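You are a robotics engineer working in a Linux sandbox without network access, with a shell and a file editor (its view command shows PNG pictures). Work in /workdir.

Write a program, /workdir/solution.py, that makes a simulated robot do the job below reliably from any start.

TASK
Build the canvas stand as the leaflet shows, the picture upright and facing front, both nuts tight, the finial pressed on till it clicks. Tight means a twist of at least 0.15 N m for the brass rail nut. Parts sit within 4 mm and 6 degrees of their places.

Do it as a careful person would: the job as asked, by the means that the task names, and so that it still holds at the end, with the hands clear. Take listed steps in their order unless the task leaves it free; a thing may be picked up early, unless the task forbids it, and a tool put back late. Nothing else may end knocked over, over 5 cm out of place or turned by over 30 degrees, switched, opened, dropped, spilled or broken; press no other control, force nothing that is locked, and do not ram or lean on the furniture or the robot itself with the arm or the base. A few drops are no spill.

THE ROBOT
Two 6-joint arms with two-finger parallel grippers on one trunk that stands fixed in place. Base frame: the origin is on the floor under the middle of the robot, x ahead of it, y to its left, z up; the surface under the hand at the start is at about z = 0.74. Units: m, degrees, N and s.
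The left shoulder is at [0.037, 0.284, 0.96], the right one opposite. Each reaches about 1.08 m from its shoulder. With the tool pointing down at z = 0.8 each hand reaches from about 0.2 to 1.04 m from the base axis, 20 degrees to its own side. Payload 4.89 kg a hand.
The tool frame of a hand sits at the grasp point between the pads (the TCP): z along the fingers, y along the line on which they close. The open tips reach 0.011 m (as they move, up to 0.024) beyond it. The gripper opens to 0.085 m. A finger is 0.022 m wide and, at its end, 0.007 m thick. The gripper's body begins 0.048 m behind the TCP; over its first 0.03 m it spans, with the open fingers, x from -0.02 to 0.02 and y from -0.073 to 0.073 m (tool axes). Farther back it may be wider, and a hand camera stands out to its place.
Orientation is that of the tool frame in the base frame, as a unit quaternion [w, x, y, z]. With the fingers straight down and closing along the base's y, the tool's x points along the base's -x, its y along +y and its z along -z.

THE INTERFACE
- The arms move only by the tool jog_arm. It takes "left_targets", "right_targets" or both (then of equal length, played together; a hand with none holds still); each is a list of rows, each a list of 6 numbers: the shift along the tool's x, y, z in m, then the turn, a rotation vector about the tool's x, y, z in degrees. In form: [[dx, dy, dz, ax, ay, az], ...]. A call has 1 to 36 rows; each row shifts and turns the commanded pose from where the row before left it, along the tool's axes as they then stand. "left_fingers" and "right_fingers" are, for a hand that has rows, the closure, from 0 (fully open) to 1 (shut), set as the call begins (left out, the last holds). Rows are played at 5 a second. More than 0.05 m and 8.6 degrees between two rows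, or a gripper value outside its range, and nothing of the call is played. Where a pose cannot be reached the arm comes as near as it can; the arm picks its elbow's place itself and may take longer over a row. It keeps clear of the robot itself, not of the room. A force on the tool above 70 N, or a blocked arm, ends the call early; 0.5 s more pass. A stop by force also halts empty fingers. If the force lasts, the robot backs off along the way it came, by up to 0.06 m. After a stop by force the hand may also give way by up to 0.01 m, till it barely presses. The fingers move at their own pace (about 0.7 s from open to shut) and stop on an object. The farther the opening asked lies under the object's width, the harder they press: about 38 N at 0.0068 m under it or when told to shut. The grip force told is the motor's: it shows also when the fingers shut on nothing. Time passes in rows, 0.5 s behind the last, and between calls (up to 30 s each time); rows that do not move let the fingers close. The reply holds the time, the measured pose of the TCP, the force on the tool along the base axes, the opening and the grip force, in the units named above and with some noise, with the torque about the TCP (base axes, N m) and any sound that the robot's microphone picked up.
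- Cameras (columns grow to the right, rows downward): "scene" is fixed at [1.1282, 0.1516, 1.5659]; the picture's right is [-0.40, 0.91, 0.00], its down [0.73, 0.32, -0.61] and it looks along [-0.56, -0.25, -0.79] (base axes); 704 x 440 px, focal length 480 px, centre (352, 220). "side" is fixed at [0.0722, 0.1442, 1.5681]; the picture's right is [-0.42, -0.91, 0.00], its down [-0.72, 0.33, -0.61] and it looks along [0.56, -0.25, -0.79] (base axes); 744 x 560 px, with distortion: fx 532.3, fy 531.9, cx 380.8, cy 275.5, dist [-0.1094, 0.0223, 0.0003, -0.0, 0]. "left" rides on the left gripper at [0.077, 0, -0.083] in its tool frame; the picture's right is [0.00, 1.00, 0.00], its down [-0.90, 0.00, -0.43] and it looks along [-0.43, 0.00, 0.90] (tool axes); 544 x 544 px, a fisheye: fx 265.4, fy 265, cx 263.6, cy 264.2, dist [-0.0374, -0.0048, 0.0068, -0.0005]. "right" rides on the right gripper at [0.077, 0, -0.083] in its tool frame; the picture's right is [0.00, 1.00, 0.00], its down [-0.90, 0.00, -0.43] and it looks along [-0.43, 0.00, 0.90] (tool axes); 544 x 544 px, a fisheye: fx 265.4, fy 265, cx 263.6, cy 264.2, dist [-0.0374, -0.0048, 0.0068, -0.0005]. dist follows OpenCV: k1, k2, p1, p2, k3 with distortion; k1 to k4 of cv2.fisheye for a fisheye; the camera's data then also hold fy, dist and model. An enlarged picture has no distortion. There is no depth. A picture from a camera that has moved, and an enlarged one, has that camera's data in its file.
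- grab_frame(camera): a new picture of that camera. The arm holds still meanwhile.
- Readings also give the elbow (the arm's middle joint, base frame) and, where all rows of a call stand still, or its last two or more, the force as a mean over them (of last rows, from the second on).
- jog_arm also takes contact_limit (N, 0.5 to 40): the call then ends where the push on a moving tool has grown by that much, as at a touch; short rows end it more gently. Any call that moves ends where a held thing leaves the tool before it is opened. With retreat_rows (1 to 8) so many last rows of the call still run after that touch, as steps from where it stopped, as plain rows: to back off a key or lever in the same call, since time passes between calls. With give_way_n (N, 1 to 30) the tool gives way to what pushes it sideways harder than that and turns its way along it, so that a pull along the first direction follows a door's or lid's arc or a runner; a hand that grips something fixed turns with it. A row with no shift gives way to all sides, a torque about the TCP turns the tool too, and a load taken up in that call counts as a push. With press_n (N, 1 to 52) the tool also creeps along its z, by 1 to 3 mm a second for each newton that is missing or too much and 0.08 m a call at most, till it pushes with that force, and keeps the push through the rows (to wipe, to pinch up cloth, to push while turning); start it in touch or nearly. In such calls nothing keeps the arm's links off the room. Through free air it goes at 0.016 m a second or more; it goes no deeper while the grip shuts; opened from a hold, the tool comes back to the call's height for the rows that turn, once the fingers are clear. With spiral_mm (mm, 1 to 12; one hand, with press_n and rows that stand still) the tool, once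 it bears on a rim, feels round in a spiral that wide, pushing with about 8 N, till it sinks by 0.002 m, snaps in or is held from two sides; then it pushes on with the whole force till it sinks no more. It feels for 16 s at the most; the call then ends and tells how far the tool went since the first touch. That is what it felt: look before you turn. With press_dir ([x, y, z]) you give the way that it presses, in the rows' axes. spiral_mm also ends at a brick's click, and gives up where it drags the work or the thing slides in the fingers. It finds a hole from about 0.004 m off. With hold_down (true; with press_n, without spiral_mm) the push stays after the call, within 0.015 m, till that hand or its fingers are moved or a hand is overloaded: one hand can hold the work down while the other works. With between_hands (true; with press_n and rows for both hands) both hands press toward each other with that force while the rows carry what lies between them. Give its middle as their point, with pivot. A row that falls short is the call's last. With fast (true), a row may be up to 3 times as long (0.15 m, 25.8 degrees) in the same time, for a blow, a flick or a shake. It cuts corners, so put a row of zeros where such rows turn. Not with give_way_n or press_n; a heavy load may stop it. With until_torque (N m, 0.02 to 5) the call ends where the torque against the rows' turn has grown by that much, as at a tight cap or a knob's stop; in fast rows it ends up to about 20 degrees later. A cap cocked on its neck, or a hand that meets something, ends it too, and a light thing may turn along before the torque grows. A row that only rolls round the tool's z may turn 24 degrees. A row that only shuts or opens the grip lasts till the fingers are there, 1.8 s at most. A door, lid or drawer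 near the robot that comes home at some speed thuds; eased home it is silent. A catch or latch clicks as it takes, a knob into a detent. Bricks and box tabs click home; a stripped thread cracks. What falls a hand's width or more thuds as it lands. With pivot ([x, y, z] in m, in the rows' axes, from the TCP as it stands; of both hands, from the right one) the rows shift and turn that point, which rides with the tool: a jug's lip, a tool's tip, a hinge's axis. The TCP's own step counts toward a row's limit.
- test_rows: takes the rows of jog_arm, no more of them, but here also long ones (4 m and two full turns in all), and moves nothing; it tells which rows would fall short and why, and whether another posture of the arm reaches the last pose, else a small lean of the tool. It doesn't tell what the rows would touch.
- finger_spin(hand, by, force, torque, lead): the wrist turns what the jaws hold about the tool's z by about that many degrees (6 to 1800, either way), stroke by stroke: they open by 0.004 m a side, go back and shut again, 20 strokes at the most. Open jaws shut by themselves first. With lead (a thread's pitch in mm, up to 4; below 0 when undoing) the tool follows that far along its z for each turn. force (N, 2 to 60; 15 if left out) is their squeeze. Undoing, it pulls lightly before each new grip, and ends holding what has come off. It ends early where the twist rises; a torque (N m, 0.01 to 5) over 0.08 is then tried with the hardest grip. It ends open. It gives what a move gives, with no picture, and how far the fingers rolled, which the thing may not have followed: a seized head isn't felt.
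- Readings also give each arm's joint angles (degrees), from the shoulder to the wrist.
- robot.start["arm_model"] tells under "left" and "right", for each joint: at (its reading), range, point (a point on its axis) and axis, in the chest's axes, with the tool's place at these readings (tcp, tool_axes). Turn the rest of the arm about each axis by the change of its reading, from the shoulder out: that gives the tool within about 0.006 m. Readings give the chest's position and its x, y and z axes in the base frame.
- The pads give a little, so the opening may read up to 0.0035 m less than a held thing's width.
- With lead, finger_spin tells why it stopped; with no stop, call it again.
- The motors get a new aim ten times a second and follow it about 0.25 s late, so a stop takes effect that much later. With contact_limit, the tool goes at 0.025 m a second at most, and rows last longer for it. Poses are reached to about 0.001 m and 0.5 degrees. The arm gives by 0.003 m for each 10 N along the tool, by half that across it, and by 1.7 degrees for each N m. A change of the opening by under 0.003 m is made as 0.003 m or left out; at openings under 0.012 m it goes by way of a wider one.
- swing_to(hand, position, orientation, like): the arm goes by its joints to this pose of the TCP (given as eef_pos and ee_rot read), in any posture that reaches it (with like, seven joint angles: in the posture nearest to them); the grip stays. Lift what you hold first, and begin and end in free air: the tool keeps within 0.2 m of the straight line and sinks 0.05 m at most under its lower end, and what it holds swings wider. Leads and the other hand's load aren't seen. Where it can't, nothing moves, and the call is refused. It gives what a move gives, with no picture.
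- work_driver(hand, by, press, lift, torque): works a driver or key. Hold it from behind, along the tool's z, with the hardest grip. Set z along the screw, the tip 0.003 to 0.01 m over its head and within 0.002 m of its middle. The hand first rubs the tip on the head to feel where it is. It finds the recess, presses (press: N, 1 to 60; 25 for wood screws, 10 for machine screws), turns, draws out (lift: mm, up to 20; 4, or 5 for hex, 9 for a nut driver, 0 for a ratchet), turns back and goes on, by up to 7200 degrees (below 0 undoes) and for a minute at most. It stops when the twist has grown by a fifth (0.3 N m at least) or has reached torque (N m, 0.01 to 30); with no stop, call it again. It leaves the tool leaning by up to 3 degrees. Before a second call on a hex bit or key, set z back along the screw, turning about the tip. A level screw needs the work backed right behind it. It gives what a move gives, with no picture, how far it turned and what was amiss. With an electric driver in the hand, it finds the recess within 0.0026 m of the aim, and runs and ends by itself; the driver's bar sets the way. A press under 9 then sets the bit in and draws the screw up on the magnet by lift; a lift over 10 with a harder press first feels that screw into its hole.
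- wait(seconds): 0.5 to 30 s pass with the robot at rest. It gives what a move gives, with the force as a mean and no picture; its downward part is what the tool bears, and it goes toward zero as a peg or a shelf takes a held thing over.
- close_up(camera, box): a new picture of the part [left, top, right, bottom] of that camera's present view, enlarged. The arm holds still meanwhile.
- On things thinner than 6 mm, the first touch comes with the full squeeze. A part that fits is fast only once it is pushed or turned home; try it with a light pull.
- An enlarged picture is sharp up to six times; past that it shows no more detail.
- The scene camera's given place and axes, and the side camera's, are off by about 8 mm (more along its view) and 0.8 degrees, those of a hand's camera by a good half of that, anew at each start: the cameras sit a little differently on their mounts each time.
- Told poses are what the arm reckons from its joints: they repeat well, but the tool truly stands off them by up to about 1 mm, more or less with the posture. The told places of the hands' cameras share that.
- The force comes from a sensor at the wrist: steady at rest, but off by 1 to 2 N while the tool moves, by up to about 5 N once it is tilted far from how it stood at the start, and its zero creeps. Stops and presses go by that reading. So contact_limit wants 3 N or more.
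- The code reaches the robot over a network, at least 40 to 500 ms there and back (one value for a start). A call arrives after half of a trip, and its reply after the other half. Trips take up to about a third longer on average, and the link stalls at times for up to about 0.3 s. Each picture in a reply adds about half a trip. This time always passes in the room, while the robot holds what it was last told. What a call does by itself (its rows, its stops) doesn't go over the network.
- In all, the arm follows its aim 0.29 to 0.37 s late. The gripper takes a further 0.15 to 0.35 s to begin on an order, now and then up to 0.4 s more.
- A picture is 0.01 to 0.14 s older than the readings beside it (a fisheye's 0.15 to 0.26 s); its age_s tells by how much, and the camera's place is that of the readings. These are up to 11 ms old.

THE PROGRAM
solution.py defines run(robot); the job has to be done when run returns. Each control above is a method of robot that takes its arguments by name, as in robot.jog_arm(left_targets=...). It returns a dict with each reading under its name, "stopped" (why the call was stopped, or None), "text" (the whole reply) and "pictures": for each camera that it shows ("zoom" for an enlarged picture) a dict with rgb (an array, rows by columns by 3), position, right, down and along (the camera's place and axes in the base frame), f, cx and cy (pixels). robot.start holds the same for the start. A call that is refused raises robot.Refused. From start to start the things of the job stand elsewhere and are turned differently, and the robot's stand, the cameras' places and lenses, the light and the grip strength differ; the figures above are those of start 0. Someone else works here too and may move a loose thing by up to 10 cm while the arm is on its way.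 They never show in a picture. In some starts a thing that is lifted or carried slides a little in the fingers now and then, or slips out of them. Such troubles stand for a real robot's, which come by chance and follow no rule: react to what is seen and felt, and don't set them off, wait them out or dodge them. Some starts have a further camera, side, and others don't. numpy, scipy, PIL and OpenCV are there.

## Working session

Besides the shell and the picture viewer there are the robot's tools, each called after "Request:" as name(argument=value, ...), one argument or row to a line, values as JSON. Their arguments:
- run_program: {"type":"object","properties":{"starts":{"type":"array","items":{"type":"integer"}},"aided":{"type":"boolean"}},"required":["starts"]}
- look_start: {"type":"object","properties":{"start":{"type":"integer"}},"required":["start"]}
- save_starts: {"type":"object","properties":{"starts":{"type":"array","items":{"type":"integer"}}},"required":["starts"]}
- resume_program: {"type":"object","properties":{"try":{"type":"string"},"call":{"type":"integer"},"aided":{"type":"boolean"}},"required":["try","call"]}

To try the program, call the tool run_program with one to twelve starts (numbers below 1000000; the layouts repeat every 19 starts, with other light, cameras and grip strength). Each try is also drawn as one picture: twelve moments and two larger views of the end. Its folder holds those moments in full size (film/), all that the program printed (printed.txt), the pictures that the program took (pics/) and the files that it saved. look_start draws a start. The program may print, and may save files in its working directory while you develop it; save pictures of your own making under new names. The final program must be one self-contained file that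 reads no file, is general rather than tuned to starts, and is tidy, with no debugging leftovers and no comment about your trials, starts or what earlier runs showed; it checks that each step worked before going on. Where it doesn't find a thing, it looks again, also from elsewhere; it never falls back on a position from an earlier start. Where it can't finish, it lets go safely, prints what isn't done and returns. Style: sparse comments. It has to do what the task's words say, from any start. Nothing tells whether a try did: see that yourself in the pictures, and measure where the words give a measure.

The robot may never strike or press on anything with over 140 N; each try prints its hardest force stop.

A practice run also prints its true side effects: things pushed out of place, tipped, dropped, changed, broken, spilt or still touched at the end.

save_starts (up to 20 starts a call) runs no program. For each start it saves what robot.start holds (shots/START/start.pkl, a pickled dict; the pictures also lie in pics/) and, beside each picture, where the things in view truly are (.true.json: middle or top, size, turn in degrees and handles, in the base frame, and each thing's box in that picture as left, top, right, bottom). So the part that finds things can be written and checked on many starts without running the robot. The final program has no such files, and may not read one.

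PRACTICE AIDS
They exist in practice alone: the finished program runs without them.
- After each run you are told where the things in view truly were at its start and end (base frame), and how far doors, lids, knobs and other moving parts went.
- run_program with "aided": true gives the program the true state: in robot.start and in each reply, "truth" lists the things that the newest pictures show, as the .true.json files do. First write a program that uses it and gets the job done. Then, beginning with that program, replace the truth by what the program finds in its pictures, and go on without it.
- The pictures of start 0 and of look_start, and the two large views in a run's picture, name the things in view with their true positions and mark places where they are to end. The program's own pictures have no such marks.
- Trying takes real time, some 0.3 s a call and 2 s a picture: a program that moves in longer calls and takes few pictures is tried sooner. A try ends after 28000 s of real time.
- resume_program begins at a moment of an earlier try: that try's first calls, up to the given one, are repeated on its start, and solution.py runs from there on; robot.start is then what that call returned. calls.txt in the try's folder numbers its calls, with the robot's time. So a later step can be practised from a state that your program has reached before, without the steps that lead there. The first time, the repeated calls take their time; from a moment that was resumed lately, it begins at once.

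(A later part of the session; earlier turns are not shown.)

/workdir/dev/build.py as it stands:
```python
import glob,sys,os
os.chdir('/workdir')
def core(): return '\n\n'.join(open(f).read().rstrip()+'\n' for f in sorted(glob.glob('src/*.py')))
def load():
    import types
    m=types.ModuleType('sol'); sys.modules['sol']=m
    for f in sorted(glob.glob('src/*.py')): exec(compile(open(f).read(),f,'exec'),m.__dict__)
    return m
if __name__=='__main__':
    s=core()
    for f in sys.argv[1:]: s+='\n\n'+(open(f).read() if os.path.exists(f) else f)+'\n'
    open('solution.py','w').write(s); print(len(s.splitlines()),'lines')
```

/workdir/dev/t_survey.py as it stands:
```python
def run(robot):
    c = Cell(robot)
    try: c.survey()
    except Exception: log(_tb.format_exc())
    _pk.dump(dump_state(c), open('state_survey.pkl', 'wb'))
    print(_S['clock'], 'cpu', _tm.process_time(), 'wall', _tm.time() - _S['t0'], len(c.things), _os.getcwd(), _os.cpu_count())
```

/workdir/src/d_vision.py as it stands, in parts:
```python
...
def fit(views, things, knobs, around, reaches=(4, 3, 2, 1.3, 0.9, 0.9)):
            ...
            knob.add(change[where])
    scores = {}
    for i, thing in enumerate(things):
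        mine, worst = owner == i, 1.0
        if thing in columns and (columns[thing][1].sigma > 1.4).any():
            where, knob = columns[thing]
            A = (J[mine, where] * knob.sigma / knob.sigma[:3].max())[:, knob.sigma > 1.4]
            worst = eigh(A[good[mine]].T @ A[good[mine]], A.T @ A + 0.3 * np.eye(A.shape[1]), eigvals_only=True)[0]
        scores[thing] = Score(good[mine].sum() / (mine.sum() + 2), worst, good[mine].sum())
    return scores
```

View /tmp/o.png

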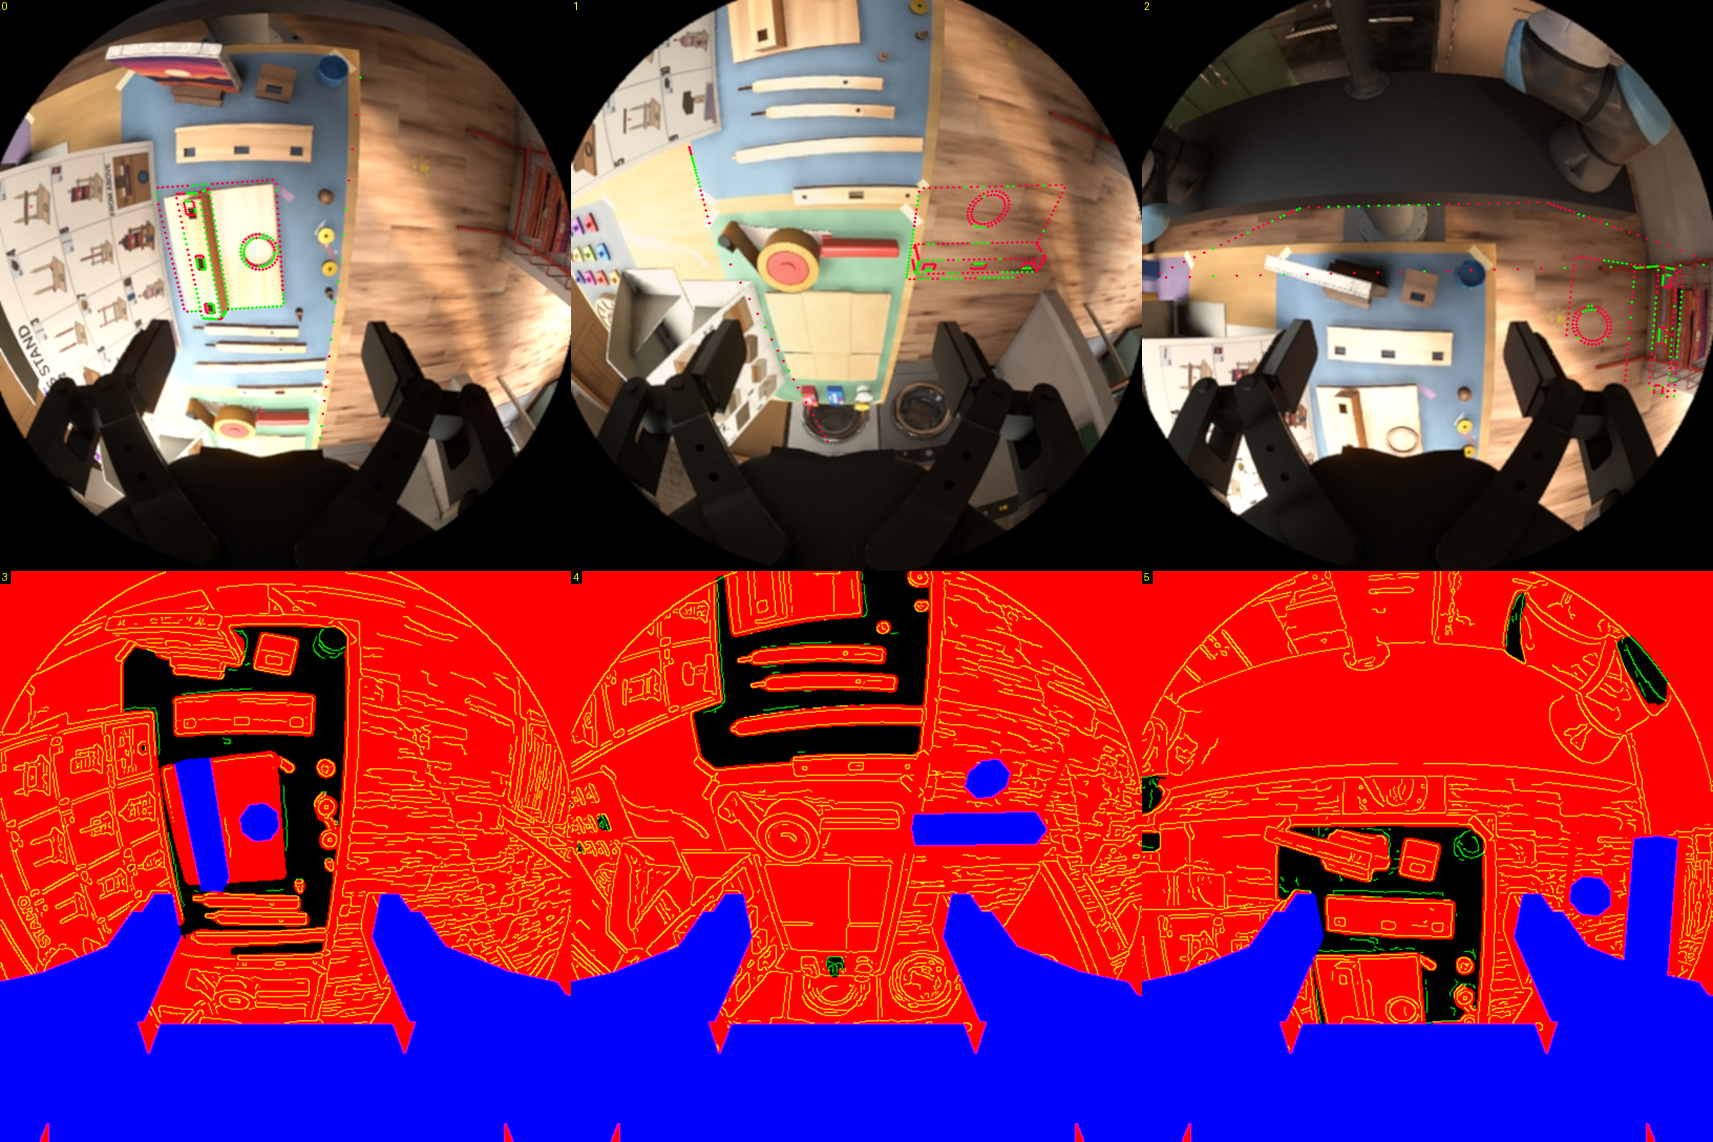

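```bash
cd /workdir; sed -i 's|Score(good\[mine\].sum() / (mine.sum() + 2), worst|Score(good[mine].sum() / (mine.sum() + 8), worst|' src/d_vision.py; python3 dev/build.py dev/hooks.py dev/t_survey.py
```

```text
1176 lines
```

Request:
run_program(
  starts=[0,1,2,5,10,14],
)

```text
start 0: the program ran to its end; ended at 86 s after 37 calls; force stops 0; side effects: none; picture: runs/010_start0/film.png
truly, at the start (base frame, m): easel foot middle [0.594, -0.184, 0.767], turned -178.0 degrees; easel upright middle [0.741, -0.134, 0.747], turned 175.0 degrees; ledge peg middle [0.665, -0.021, 0.758], turned 99.0 degrees; easel upright middle [0.795, -0.171, 0.747], turned -176.0 degrees; ledge peg middle [0.49, 0.024, 0.758], turned 22.0 degrees; canvas ledge middle [0.406, -0.16, 0.751], turned -90.0 degrees; easel top rail middle [0.915, -0.095, 0.747], turned 84.0 degrees; easel mast middle [0.839, -0.168, 0.746], turned 180.0 degrees; little sunset canvas middle [0.31, -0.187, 0.838], turned 65.0 degrees; canvas clamp middle [0.299, -0.039, 0.752], turned -119.0 degrees; blue dipper pot middle [0.404, -0.01, 0.765], turned -62.0 degrees; brass rail nut middle [0.626, -0.018, 0.747], turned -102.0 degrees; brass rail nut middle [0.55, -0.034, 0.747], turned 113.0 degrees; mast finial middle [0.47, -0.05, 0.752], turned -63.0 degrees; leaflet middle [0.6, -0.39, 0.873], turned -180.0 degrees; slotted canvas block middle [0.31, -0.187, 0.756], turned -115.0 degrees
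truly, at the end (base frame, m): easel foot middle [0.594, -0.184, 0.767], turned -178.0 degrees; easel upright middle [0.741, -0.134, 0.747], turned 175.0 degrees; ledge peg middle [0.665, -0.021, 0.758], turned 99.0 degrees; easel upright middle [0.795, -0.171, 0.747], turned -176.0 degrees; ledge peg middle [0.49, 0.024, 0.758], turned 22.0 degrees; canvas ledge middle [0.406, -0.16, 0.751], turned -90.0 degrees; easel top rail middle [0.915, -0.095, 0.747], turned 84.0 degrees; easel mast middle [0.839, -0.168, 0.746], turned 180.0 degrees; little sunset canvas middle [0.31, -0.187, 0.838], turned 65.0 degrees; canvas clamp middle [0.299, -0.039, 0.752], turned -119.0 degrees; blue dipper pot middle [0.404, -0.01, 0.765], turned -62.0 degrees; brass rail nut middle [0.626, -0.018, 0.747], turned -102.0 degrees; brass rail nut middle [0.55, -0.034, 0.747], turned 113.0 degrees; mast finial middle [0.47, -0.05, 0.752], turned -63.0 degrees; leaflet middle [0.6, -0.39, 0.873], turned -180.0 degrees; leaflet middle [0.555, -0.589, 0.873], turned 0.0 degrees
86.2 cpu 58.142818921 wall 187.12065529823303 2 /workdir/runs/010_start0 2

start 1: the program ran to its end; ended at 85 s after 33 calls; force stops 0; side effects: none; picture: runs/010_start1/film.png
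truly, at the start (base frame, m): easel foot middle [0.653, -0.158, 0.767], turned 175.0 degrees; easel upright middle [0.8, -0.155, 0.747], turned -180.0 degrees; ledge peg middle [0.497, 0.011, 0.758], turned 74.0 degrees; easel upright middle [0.848, -0.143, 0.747], turned 178.0 degrees; ledge peg middle [0.384, -0.059, 0.758], turned -115.0 degrees; canvas ledge middle [0.482, -0.165, 0.751], turned -96.0 degrees; easel top rail middle [0.983, -0.246, 0.747], turned 81.0 degrees; easel mast middle [0.915, -0.173, 0.746], turned -178.0 degrees; little sunset canvas middle [0.363, -0.256, 0.838], turned 90.0 degrees; canvas clamp middle [0.388, -0.129, 0.752], turned 106.0 degrees; blue dipper pot middle [0.325, 0.008, 0.765], turned -80.0 degrees; brass rail nut middle [0.683, -0.018, 0.747], turned -39.0 degrees; brass rail nut middle [0.598, -0.02, 0.747], turned 72.0 degrees; mast finial middle [0.542, -0.025, 0.752], turned 90.0 degrees; leaflet middle [0.65, -0.39, 0.873], turned -180.0 degrees; leaflet middle [0.605, -0.589, 0.873], turned 0.0 degrees
truly, at the end (base frame, m): easel foot middle [0.653, -0.158, 0.767], turned 175.0 degrees; easel upright middle [0.8, -0.155, 0.747], turned -180.0 degrees; ledge peg middle [0.497, 0.011, 0.758], turned 74.0 degrees; easel upright middle [0.848, -0.143, 0.747], turned 178.0 degrees; ledge peg middle [0.384, -0.059, 0.758], turned -115.0 degrees; canvas ledge middle [0.482, -0.165, 0.751], turned -96.0 degrees; easel top rail middle [0.983, -0.246, 0.747], turned 81.0 degrees; easel mast middle [0.915, -0.173, 0.746], turned -178.0 degrees; little sunset canvas middle [0.363, -0.256, 0.838], turned 90.0 degrees; canvas clamp middle [0.388, -0.129, 0.752], turned 106.0 degrees; blue dipper pot middle [0.325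, 0.008, 0.765], turned -80.0 degrees; brass rail nut middle [0.683, -0.018, 0.747], turned -39.0 degrees; brass rail nut middle [0.598, -0.02, 0.747], turned 72.0 degrees; mast finial middle [0.542, -0.025, 0.752], turned 90.0 degrees; slotted canvas block middle [0.363, -0.256, 0.756], turned -90.0 degrees; leaflet middle [0.65, -0.39, 0.873], turned -180.0 degrees
84.1 cpu 35.434947749 wall 153.81884336471558 3 /workdir/runs/010_start1 2

start 2: the program ran to its end; ended at 81 s after 34 calls; force stops 0; side effects: none; picture: runs/010_start2/film.png
truly, at the start (base frame, m): easel foot middle [0.542, -0.127, 0.767], turned 179.0 degrees; easel upright middle [0.698, -0.057, 0.747], turned 174.0 degrees; ledge peg middle [0.644, 0.005, 0.758], turned -26.0 degrees; easel upright middle [0.75, -0.105, 0.747], turned -180.0 degrees; ledge peg middle [0.849, -0.249, 0.758], turned 70.0 degrees; canvas ledge middle [0.348, -0.049, 0.751], turned -93.0 degrees; easel top rail middle [0.876, -0.051, 0.747], turned 91.0 degrees; easel mast middle [0.795, -0.096, 0.746], turned -178.0 degrees; little sunset canvas middle [0.251, -0.232, 0.838], turned 119.0 degrees; canvas clamp middle [0.267, -0.042, 0.752], turned -98.0 degrees; blue dipper pot middle [0.246, 0.033, 0.765], turned -103.0 degrees; brass rail nut middle [0.58, 0.002, 0.747], turned 66.0 degrees; brass rail nut middle [0.52, 0.02, 0.747], turned -164.0 degrees; mast finial middle [0.441, 0.017, 0.752], turned 40.0 degrees; leaflet middle [0.55, -0.341, 0.873], turned -180.0 degrees; leaflet middle [0.505, -0.539, 0.873], turned 0.0 degrees
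truly, at the end (base frame, m): easel foot middle [0.542, -0.127, 0.767], turned 179.0 degrees; easel upright middle [0.698, -0.057, 0.747], turned 174.0 degrees; ledge peg middle [0.644, 0.005, 0.758], turned -26.0 degrees; easel upright middle [0.75, -0.105, 0.747], turned -180.0 degrees; ledge peg middle [0.849, -0.249, 0.758], turned 70.0 degrees; canvas ledge middle [0.348, -0.049, 0.751], turned -93.0 degrees; easel top rail middle [0.876, -0.051, 0.747], turned 91.0 degrees; easel mast middle [0.795, -0.096, 0.746], turned -178.0 degrees; little sunset canvas middle [0.251, -0.232, 0.838], turned 119.0 degrees; canvas clamp middle [0.267, -0.042, 0.752], turned -98.0 degrees; blue dipper pot middle [0.246, 0.033, 0.765], turned -103.0 degrees; brass rail nut middle [0.58, 0.002, 0.747], turned 66.0 degrees; brass rail nut middle [0.52, 0.02, 0.747], turned -164.0 degrees; mast finial middle [0.441, 0.017, 0.752], turned 40.0 degrees; leaflet middle [0.55, -0.341, 0.873], turned -180.0 degrees; red tape gun middle [0.99, -0.114, 0.769], turned -90.0 degrees
80.7 cpu 36.480678429 wall 148.41261839866638 2 /workdir/runs/010_start2 2

start 5: the program ran to its end; ended at 31 s after 17 calls; force stops 0; side effects: none; picture: runs/010_start5/film.png
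truly, at the start (base frame, m): easel foot middle [0.556, -0.176, 0.767], turned 178.0 degrees; easel upright middle [0.693, -0.161, 0.747], turned -180.0 degrees; ledge peg middle [0.435, 0.004, 0.758], turned -97.0 degrees; easel upright middle [0.744, -0.092, 0.747], turned -177.0 degrees; ledge peg middle [0.4, -0.035, 0.758], turned -54.0 degrees; canvas ledge middle [0.333, -0.131, 0.751], turned -90.0 degrees; easel top rail middle [0.863, -0.146, 0.747], turned 87.0 degrees; easel mast middle [0.805, -0.256, 0.746], turned 177.0 degrees; little sunset canvas middle [0.271, -0.291, 0.838], turned 90.0 degrees; canvas clamp middle [0.237, -0.17, 0.752], turned -159.0 degrees; blue dipper pot middle [0.251, -0.038, 0.765], turned -37.0 degrees; brass rail nut middle [0.553, -0.011, 0.747], turned 122.0 degrees; brass rail nut middle [0.5, -0.025, 0.747], turned 90.0 degrees; mast finial middle [0.403, -0.103, 0.752], turned 100.0 degrees; leaflet middle [0.558, -0.385, 0.873], turned -179.0 degrees; leaflet middle [0.505, -0.589, 0.873], turned 0.0 degrees
truly, at the end (base frame, m): easel foot middle [0.556, -0.176, 0.767], turned 178.0 degrees; easel upright middle [0.693, -0.161, 0.747], turned -180.0 degrees; ledge peg middle [0.435, 0.004, 0.758], turned -97.0 degrees; easel upright middle [0.744, -0.092, 0.747], turned -177.0 degrees; ledge peg middle [0.4, -0.035, 0.758], turned -54.0 degrees; canvas ledge middle [0.333, -0.131, 0.751], turned -90.0 degrees; easel top rail middle [0.863, -0.146, 0.747], turned 87.0 degrees; easel mast middle [0.805, -0.256, 0.746], turned 177.0 degrees; little sunset canvas middle [0.271, -0.291, 0.838], turned 90.0 degrees; canvas clamp middle [0.237, -0.17, 0.752], turned -159.0 degrees; blue dipper pot middle [0.251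, -0.038, 0.765], turned -37.0 degrees; brass rail nut middle [0.553, -0.011, 0.747], turned 122.0 degrees; brass rail nut middle [0.5, -0.025, 0.747], turned 90.0 degrees; mast finial middle [0.403, -0.103, 0.752], turned 100.0 degrees; slotted canvas block middle [0.271, -0.291, 0.756], turned -90.0 degrees; leaflet middle [0.558, -0.385, 0.873], turned -179.0 degrees
31.3 cpu 6.740250488 wall 48.57502770423889 2 /workdir/runs/010_start5 2

start 10: the program ran to its end; ended at 80 s after 34 calls; force stops 0; side effects: none; picture: runs/010_start10/film.png
truly, at the start (base frame, m): easel foot middle [0.7, -0.12, 0.767], turned -180.0 degrees; easel upright middle [0.862, -0.113, 0.747], turned -178.0 degrees; ledge peg middle [0.559, -0.066, 0.758], turned 143.0 degrees; easel upright middle [0.9, -0.105, 0.747], turned -180.0 degrees; ledge peg middle [0.493, 0.06, 0.758], turned -49.0 degrees; canvas ledge middle [0.505, -0.11, 0.751], turned -90.0 degrees; easel top rail middle [1.029, -0.136, 0.747], turned -99.0 degrees; easel mast middle [0.946, -0.075, 0.746], turned -179.0 degrees; little sunset canvas middle [0.414, -0.262, 0.838], turned 105.0 degrees; canvas clamp middle [0.394, -0.102, 0.752], turned -145.0 degrees; blue dipper pot middle [0.384, 0.021, 0.765], turned -106.0 degrees; brass rail nut middle [0.699, 0.007, 0.747], turned 120.0 degrees; brass rail nut middle [0.759, 0.042, 0.747], turned -80.0 degrees; mast finial middle [0.583, 0.04, 0.752], turned 74.0 degrees; leaflet middle [0.699, -0.337, 0.873], turned -179.0 degrees; leaflet middle [0.655, -0.539, 0.873], turned 0.0 degrees
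truly, at the end (base frame, m): easel foot middle [0.7, -0.12, 0.767], turned -180.0 degrees; easel upright middle [0.862, -0.113, 0.747], turned -178.0 degrees; ledge peg middle [0.559, -0.066, 0.758], turned 143.0 degrees; easel upright middle [0.9, -0.105, 0.747], turned -180.0 degrees; ledge peg middle [0.493, 0.06, 0.758], turned -49.0 degrees; canvas ledge middle [0.505, -0.11, 0.751], turned -90.0 degrees; easel top rail middle [1.029, -0.136, 0.747], turned -99.0 degrees; easel mast middle [0.946, -0.075, 0.746], turned -179.0 degrees; little sunset canvas middle [0.414, -0.262, 0.838], turned 105.0 degrees; canvas clamp middle [0.394, -0.102, 0.752], turned -145.0 degrees; blue dipper pot middle [0.384, 0.021, 0.765], turned -106.0 degrees; brass rail nut middle [0.699, 0.007, 0.747], turned 120.0 degrees; brass rail nut middle [0.759, 0.042, 0.747], turned -80.0 degrees; mast finial middle [0.583, 0.04, 0.752], turned 74.0 degrees; leaflet middle [0.699, -0.337, 0.873], turned -179.0 degrees; leaflet middle [0.655, -0.539, 0.873], turned 0.0 degrees
80.1 cpu 35.839968759 wall 148.90858435630798 4 /workdir/runs/010_start10 2

start 14: the program ran to its end; ended at 76 s after 32 calls; force stops 0; side effects: none; picture: runs/010_start14/film.png
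truly, at the start (base frame, m): easel foot middle [0.629, -0.012, 0.767], turned 3.0 degrees; easel upright middle [0.812, -0.005, 0.747], turned -180.0 degrees; ledge peg middle [0.761, 0.109, 0.758], turned -131.0 degrees; easel upright middle [0.852, -0.022, 0.747], turned -177.0 degrees; ledge peg middle [0.578, 0.132, 0.758], turned -75.0 degrees; canvas ledge middle [0.469, -0.015, 0.751], turned -90.0 degrees; easel top rail middle [0.979, 0.042, 0.747], turned -82.0 degrees; easel mast middle [0.9, -0.04, 0.746], turned 179.0 degrees; little sunset canvas middle [0.373, -0.11, 0.838], turned 91.0 degrees; canvas clamp middle [0.372, 0.047, 0.752], turned -120.0 degrees; blue dipper pot middle [0.344, 0.147, 0.765], turned -138.0 degrees; brass rail nut middle [0.691, 0.135, 0.747], turned 81.0 degrees; brass rail nut middle [0.62, 0.139, 0.747], turned 98.0 degrees; mast finial middle [0.486, 0.136, 0.752], turned 1.0 degrees; leaflet middle [0.65, -0.241, 0.873], turned -180.0 degrees; slotted canvas block middle [0.373, -0.11, 0.756], turned -89.0 degrees
truly, at the end (base frame, m): easel foot middle [0.629, -0.012, 0.767], turned 3.0 degrees; easel upright middle [0.812, -0.005, 0.747], turned -180.0 degrees; ledge peg middle [0.761, 0.109, 0.758], turned -131.0 degrees; easel upright middle [0.852, -0.022, 0.747], turned -177.0 degrees; ledge peg middle [0.578, 0.132, 0.758], turned -75.0 degrees; canvas ledge middle [0.469, -0.015, 0.751], turned -90.0 degrees; easel top rail middle [0.979, 0.042, 0.747], turned -82.0 degrees; easel mast middle [0.9, -0.04, 0.746], turned 179.0 degrees; little sunset canvas middle [0.373, -0.11, 0.838], turned 91.0 degrees; canvas clamp middle [0.372, 0.047, 0.752], turned -120.0 degrees; blue dipper pot middle [0.344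, 0.147, 0.765], turned -138.0 degrees; brass rail nut middle [0.691, 0.135, 0.747], turned 81.0 degrees; brass rail nut middle [0.62, 0.139, 0.747], turned 98.0 degrees; mast finial middle [0.486, 0.136, 0.752], turned 1.0 degrees; slotted canvas block middle [0.373, -0.11, 0.756], turned -89.0 degrees
75.6 cpu 23.091266293 wall 125.46470761299133 2 /workdir/runs/010_start14 2
```

```bash
cd /workdir; grep -v "jog_arm\|route" runs/010_start0/log.txt | cut -c1-260
```

```text
   2.8 c2 vantage left [21. 21. 46. 73. 81. 40.] 0.0s
   5.2 c4 view 0 left f 382.0 eye [ 517.9   26.3 1366.2] faint 4.2 cam-tcp [ 0.3  0.4 -0. ]
   5.2 c4 locate foot [0] (0.82 0.78 282) [ 591.  -185.9  768. ] [-1.0, -0.04, -0.0] [0. 0. 1.] 3.8s
   5.2 c4 locate leaflet [0] (0.57 0.02 25) [ 879.7 -259.8  863.7] [0.97, -0.26, 0.0] [0. 0. 1.] 1.3s
   5.2 c4 vantage left [34. 37. 51. 90. 84. 23.] 0.1s
  13.5 c6 view 1 left f 835.0 eye [ 526.8 -111.5 1152.4] faint 3.4 cam-tcp [ 0.3 -0.   0.2]
  13.5 c6 fit 0 views [1] foot(0.96 1.00 296) 0.0s
  13.5 c6        tool[+2.47,-3.86,+3.36,-0.30,-0.36,-0.03]
  13.5 c6 vantage left [ 46.  48.  44.  90. 102. -84.] 0.1s
  21.5 c9 view 2 left f 624.5 eye [ 590.3 -171.1 1091.1] faint 3.0 cam-tcp [-0.1 -0.7 -0.5]
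  21.5 c9 fit 1 views [2] foot(0.94 1.00 290) 0.0s
  21.5 c9        tool[-1.84,-2.50,+3.23,-0.26,-0.34,-0.01]
  21.5 c9 vantage left [  70.   26.   89.  130.  135. -159.] 0.0s
  29.0 c14 view 3 left f 887.8 eye [ 319.  -265.3 1122.1] faint 3.4 cam-tcp [-0.5  0.   0.2]
  29.0 c14 fit 2 views [3] foot(0.92 1.00 270) 0.0s
  29.0 c14        tool[-0.03,-0.44,+1.42,-0.32,-0.25,-0.12]
  29.0 c14 vantage left [  9.  12. 117. 146.  49. -65.] 0.0s
  35.8 c16 view 4 left f 826.6 eye [532.1 158.  991.2] faint 2.4 cam-tcp [ 0.5  0.  -0.5]
  35.8 c16 fit 3 views [4] foot(0.87 1.00 247) 0.0s
  35.8 c16        tool[+0.27,-4.44,+4.16,-0.29,-0.43,-0.08]
  35.8 c16 vantage left [ -2.   9. 113. 124.  40.  67.] 0.0s
  42.1 c18 view 5 left f 1005.1 eye [ 538.4  133.5 1120.4] faint 2.8 cam-tcp [-0.5  0.5  0.3]
  42.1 c18 fit 4 views [5] foot(0.87 1.00 257) 0.0s
  42.1 c18        tool[+3.71,+0.38,+3.91,-0.15,-0.42,-0.01]
  42.1 c18 vantage right [ 24.   7. 111. 129. 102. -86.] 0.1s
  47.4 c20 view 6 right f 665.5 eye [ 525.6 -189.1 1083.2] faint 2.4 cam-tcp [ 0.4 -0.1  0.3]
  47.4 c20 fit 5 views [6] foot(0.93 1.00 293) 0.0s
  47.4 c20        tool[-2.75,-0.40,+3.40,-0.26,+0.32,-0.13]
  47.4 c20 vantage right [ -3.   8. 106. 115.  73.  46.] 0.1s
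  55.3 c22 view 7 right f 624.5 eye [ 538.  -208.7 1082.9] faint 2.8 cam-tcp [-1.   0.1  0.2]
  55.3 c22 fit 6 views [7] foot(0.94 1.00 246) 0.0s
  55.3 c22        tool[-1.80,-5.85,+3.18,-0.01,+0.40,-0.07]
  55.3 c22 vantage right [ 44.  21.  89. 102. 125.  30.] 0.0s
  60.1 c24 view 8 right f 801.7 eye [ 393.4    0.4 1067.8] faint 3.5 cam-tcp [0.5 0.1 0.1]
  60.1 c24 fit 7 views [8] foot(0.88 1.00 295) 0.0s
  60.1 c24        tool[+0.06,-4.63,+3.38,-0.11,+0.37,-0.17]
  60.1 c24 vantage right [  56.   21.   90.   99.  135. -123.] 0.0s
  70.9 c27 view 9 right f 1081.7 eye [ 439.8   95.4 1122.4] faint 3.3 cam-tcp [ 0.6 -0.1 -0.4]
  70.9 c27 fit 8 views [9] foot(0.82 1.00 264) 0.0s
  70.9 c27        tool[-5.13,-1.23,+2.40,-0.14,+0.22,-0.12]
  70.9 c27 vantage right [  39.   38.   60.   77.  120. -159.] 0.1s
  73.8 c29 view 10 right f 822.1 eye [ 634.6   88.  1067.3] faint 3.2 cam-tcp [-0.1  0.2  0.1]
  73.8 c29 fit 9 views [10] foot(0.77 1.00 220) 0.0s
  73.8 c29        tool[-7.07,-2.79,+3.92,-0.08,+0.33,-0.11]
  73.8 c29 fit 10 views [1, 2, 3, 4, 5, 6, 7, 8, 9, 10] foot(0.91 0.92 2664) 0.2s
  73.8 c29        tool[-0.58,-0.12,-0.12,-0.01,-0.04,+0.01] tool[+0.09,+0.45,+0.51,-0.02,+0.01,+0.02] tool[+0.02,-0.26,+0.04,-0.00,+0.03,-0.02] tool[+0.36,+0.29,+0.01,-0.03,-0.00,-0.02] tool[+0.13,-0.40,-0.37,+0.05,-0.01,+0.01] tool[-0.14,+0.31,+0.45,-0.05,-0.
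  73.8 c29 fit 11 views [0] leaflet(0.55 -0.00 24) 0.0s
  73.8 c29        leaflet[+1.81,+2.90,-0.00,+0.01,+0.00,+0.04]
  73.8 c29 find_mat [ 547.2 -341.4    0.7] [363.9  71.1   1. ] 0.0s
  73.8 c29 vantage right [  15.  -18.  106.   79.   94. -105.] 0.2s
  78.3 c31 view 11 right f 514.7 eye [ 389.1 -272.6 1201.4] faint 2.5 cam-tcp [-0.3 -0.5 -0.2]
  78.3 c31 vantage right [  8. -11. 102.  91.  97. -92.] 0.2s
  80.7 c33 view 12 right f 507.8 eye [ 469.9 -322.1 1210.3] faint 2.5 cam-tcp [ 0.  -0.1  0.1]
  80.7 c33 vantage right [ -4.  -5. 101. 107.  92. -83.] 0.3s
  83.5 c35 view 13 right f 509.7 eye [ 540.9 -397.1 1200.4] faint 2.6 cam-tcp [-0.2  0.1 -0.1]
  83.5 c35 vantage right [ -3.  16.  80. 109.  97. -93.] 0.3s
  86.2 c37 view 14 right f 500.0 eye [ 704.3 -409.6 1199.8] faint 2.8 cam-tcp [0.2 0.3 0.7]
  86.2 c37 locate canvas [11, 12, 13, 14] (0.43 0.13 50) [ 553.  -346.5  838.3] [1.0, 0.0, -0.0] [-0.  0.  1.] 5.3s
  86.2 c37 locate ledge [11, 12, 13, 14] (0.43 0.22 233) [ 406.3 -240.   752.1] [-0.0, -1.0, -0.0] [-0. -0.  1.] 7.0s
  86.2 c37 locate mast [11, 12, 13, 14] (0.37 0.28 69) [ 526.8 -333.4  746.3] [-0.0, 1.0, -0.0] [ 0.  1. -0.] 8.6s
  86.2 c37 locate rail [11, 12, 13, 14] (0.38 0.30 103) [ 476.7 -331.7  747.7] [1.0, 0.0, -0.0] [-0.  0.  1.] 7.0s
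  86.2 c37 locate upright [11, 12, 13, 14] (0.42 0.31 84) [ 246.  -156.7  747.5] [-0.91, 0.42, 0.0] [ 0.  1. -0.] 6.3s
  86.2 c37 locate upright [11, 12, 13, 14] (0.42 0.31 84) [ 246.  -156.7  747.5] [-0.91, 0.42, 0.0] [ 0.  1. -0.] 5.9s
  86.2 c37 locate clamp [11, 12, 13, 14] (0.47 0.38 144) [ 407.4 -238.9  752.6] [-0.0, -1.0, -0.0] [-0. -0.  1.] 2.8s
  86.2 c37 locate pot [11, 12, 13, 14] (0.27 0.19 53) [ 442.4 -340.4  765.3] [1.0, -0.0, 0.0] [-0.  0.  1.] 0.8s
  86.2 c37 locate nut [11, 12, 13, 14] (0.33 0.29 30) [ 549.3 -315.4  748.1] [1.0, -0.0, -0.0] [-0.  0.  1.] 0.6s
  86.2 c37 locate nut [11, 12, 13, 14] (0.33 0.29 30) [ 549.3 -315.4  748.1] [1.0, -0.0, -0.0] [-0.  0.  1.] 0.6s
  86.2 c37 locate finial [11, 12, 13, 14] (0.38 0.36 18) [ 412.  -326.8  752.3] [1.0, 0.0, 0.0] [-0.  0.  1.] 0.7s
  86.2 c37 locate peg [11, 12, 13, 14] (0.41 0.33 61) [ 422.3 -335.6  759. ] [1.0, 0.0, 0.0] [-0.  0.  1.] 0.7s
  86.2 c37 locate peg [11, 12, 13, 14] (0.41 0.33 61) [ 422.3 -335.6  759. ] [1.0, 0.0, 0.0] [-0.  0.  1.] 0.8s
```

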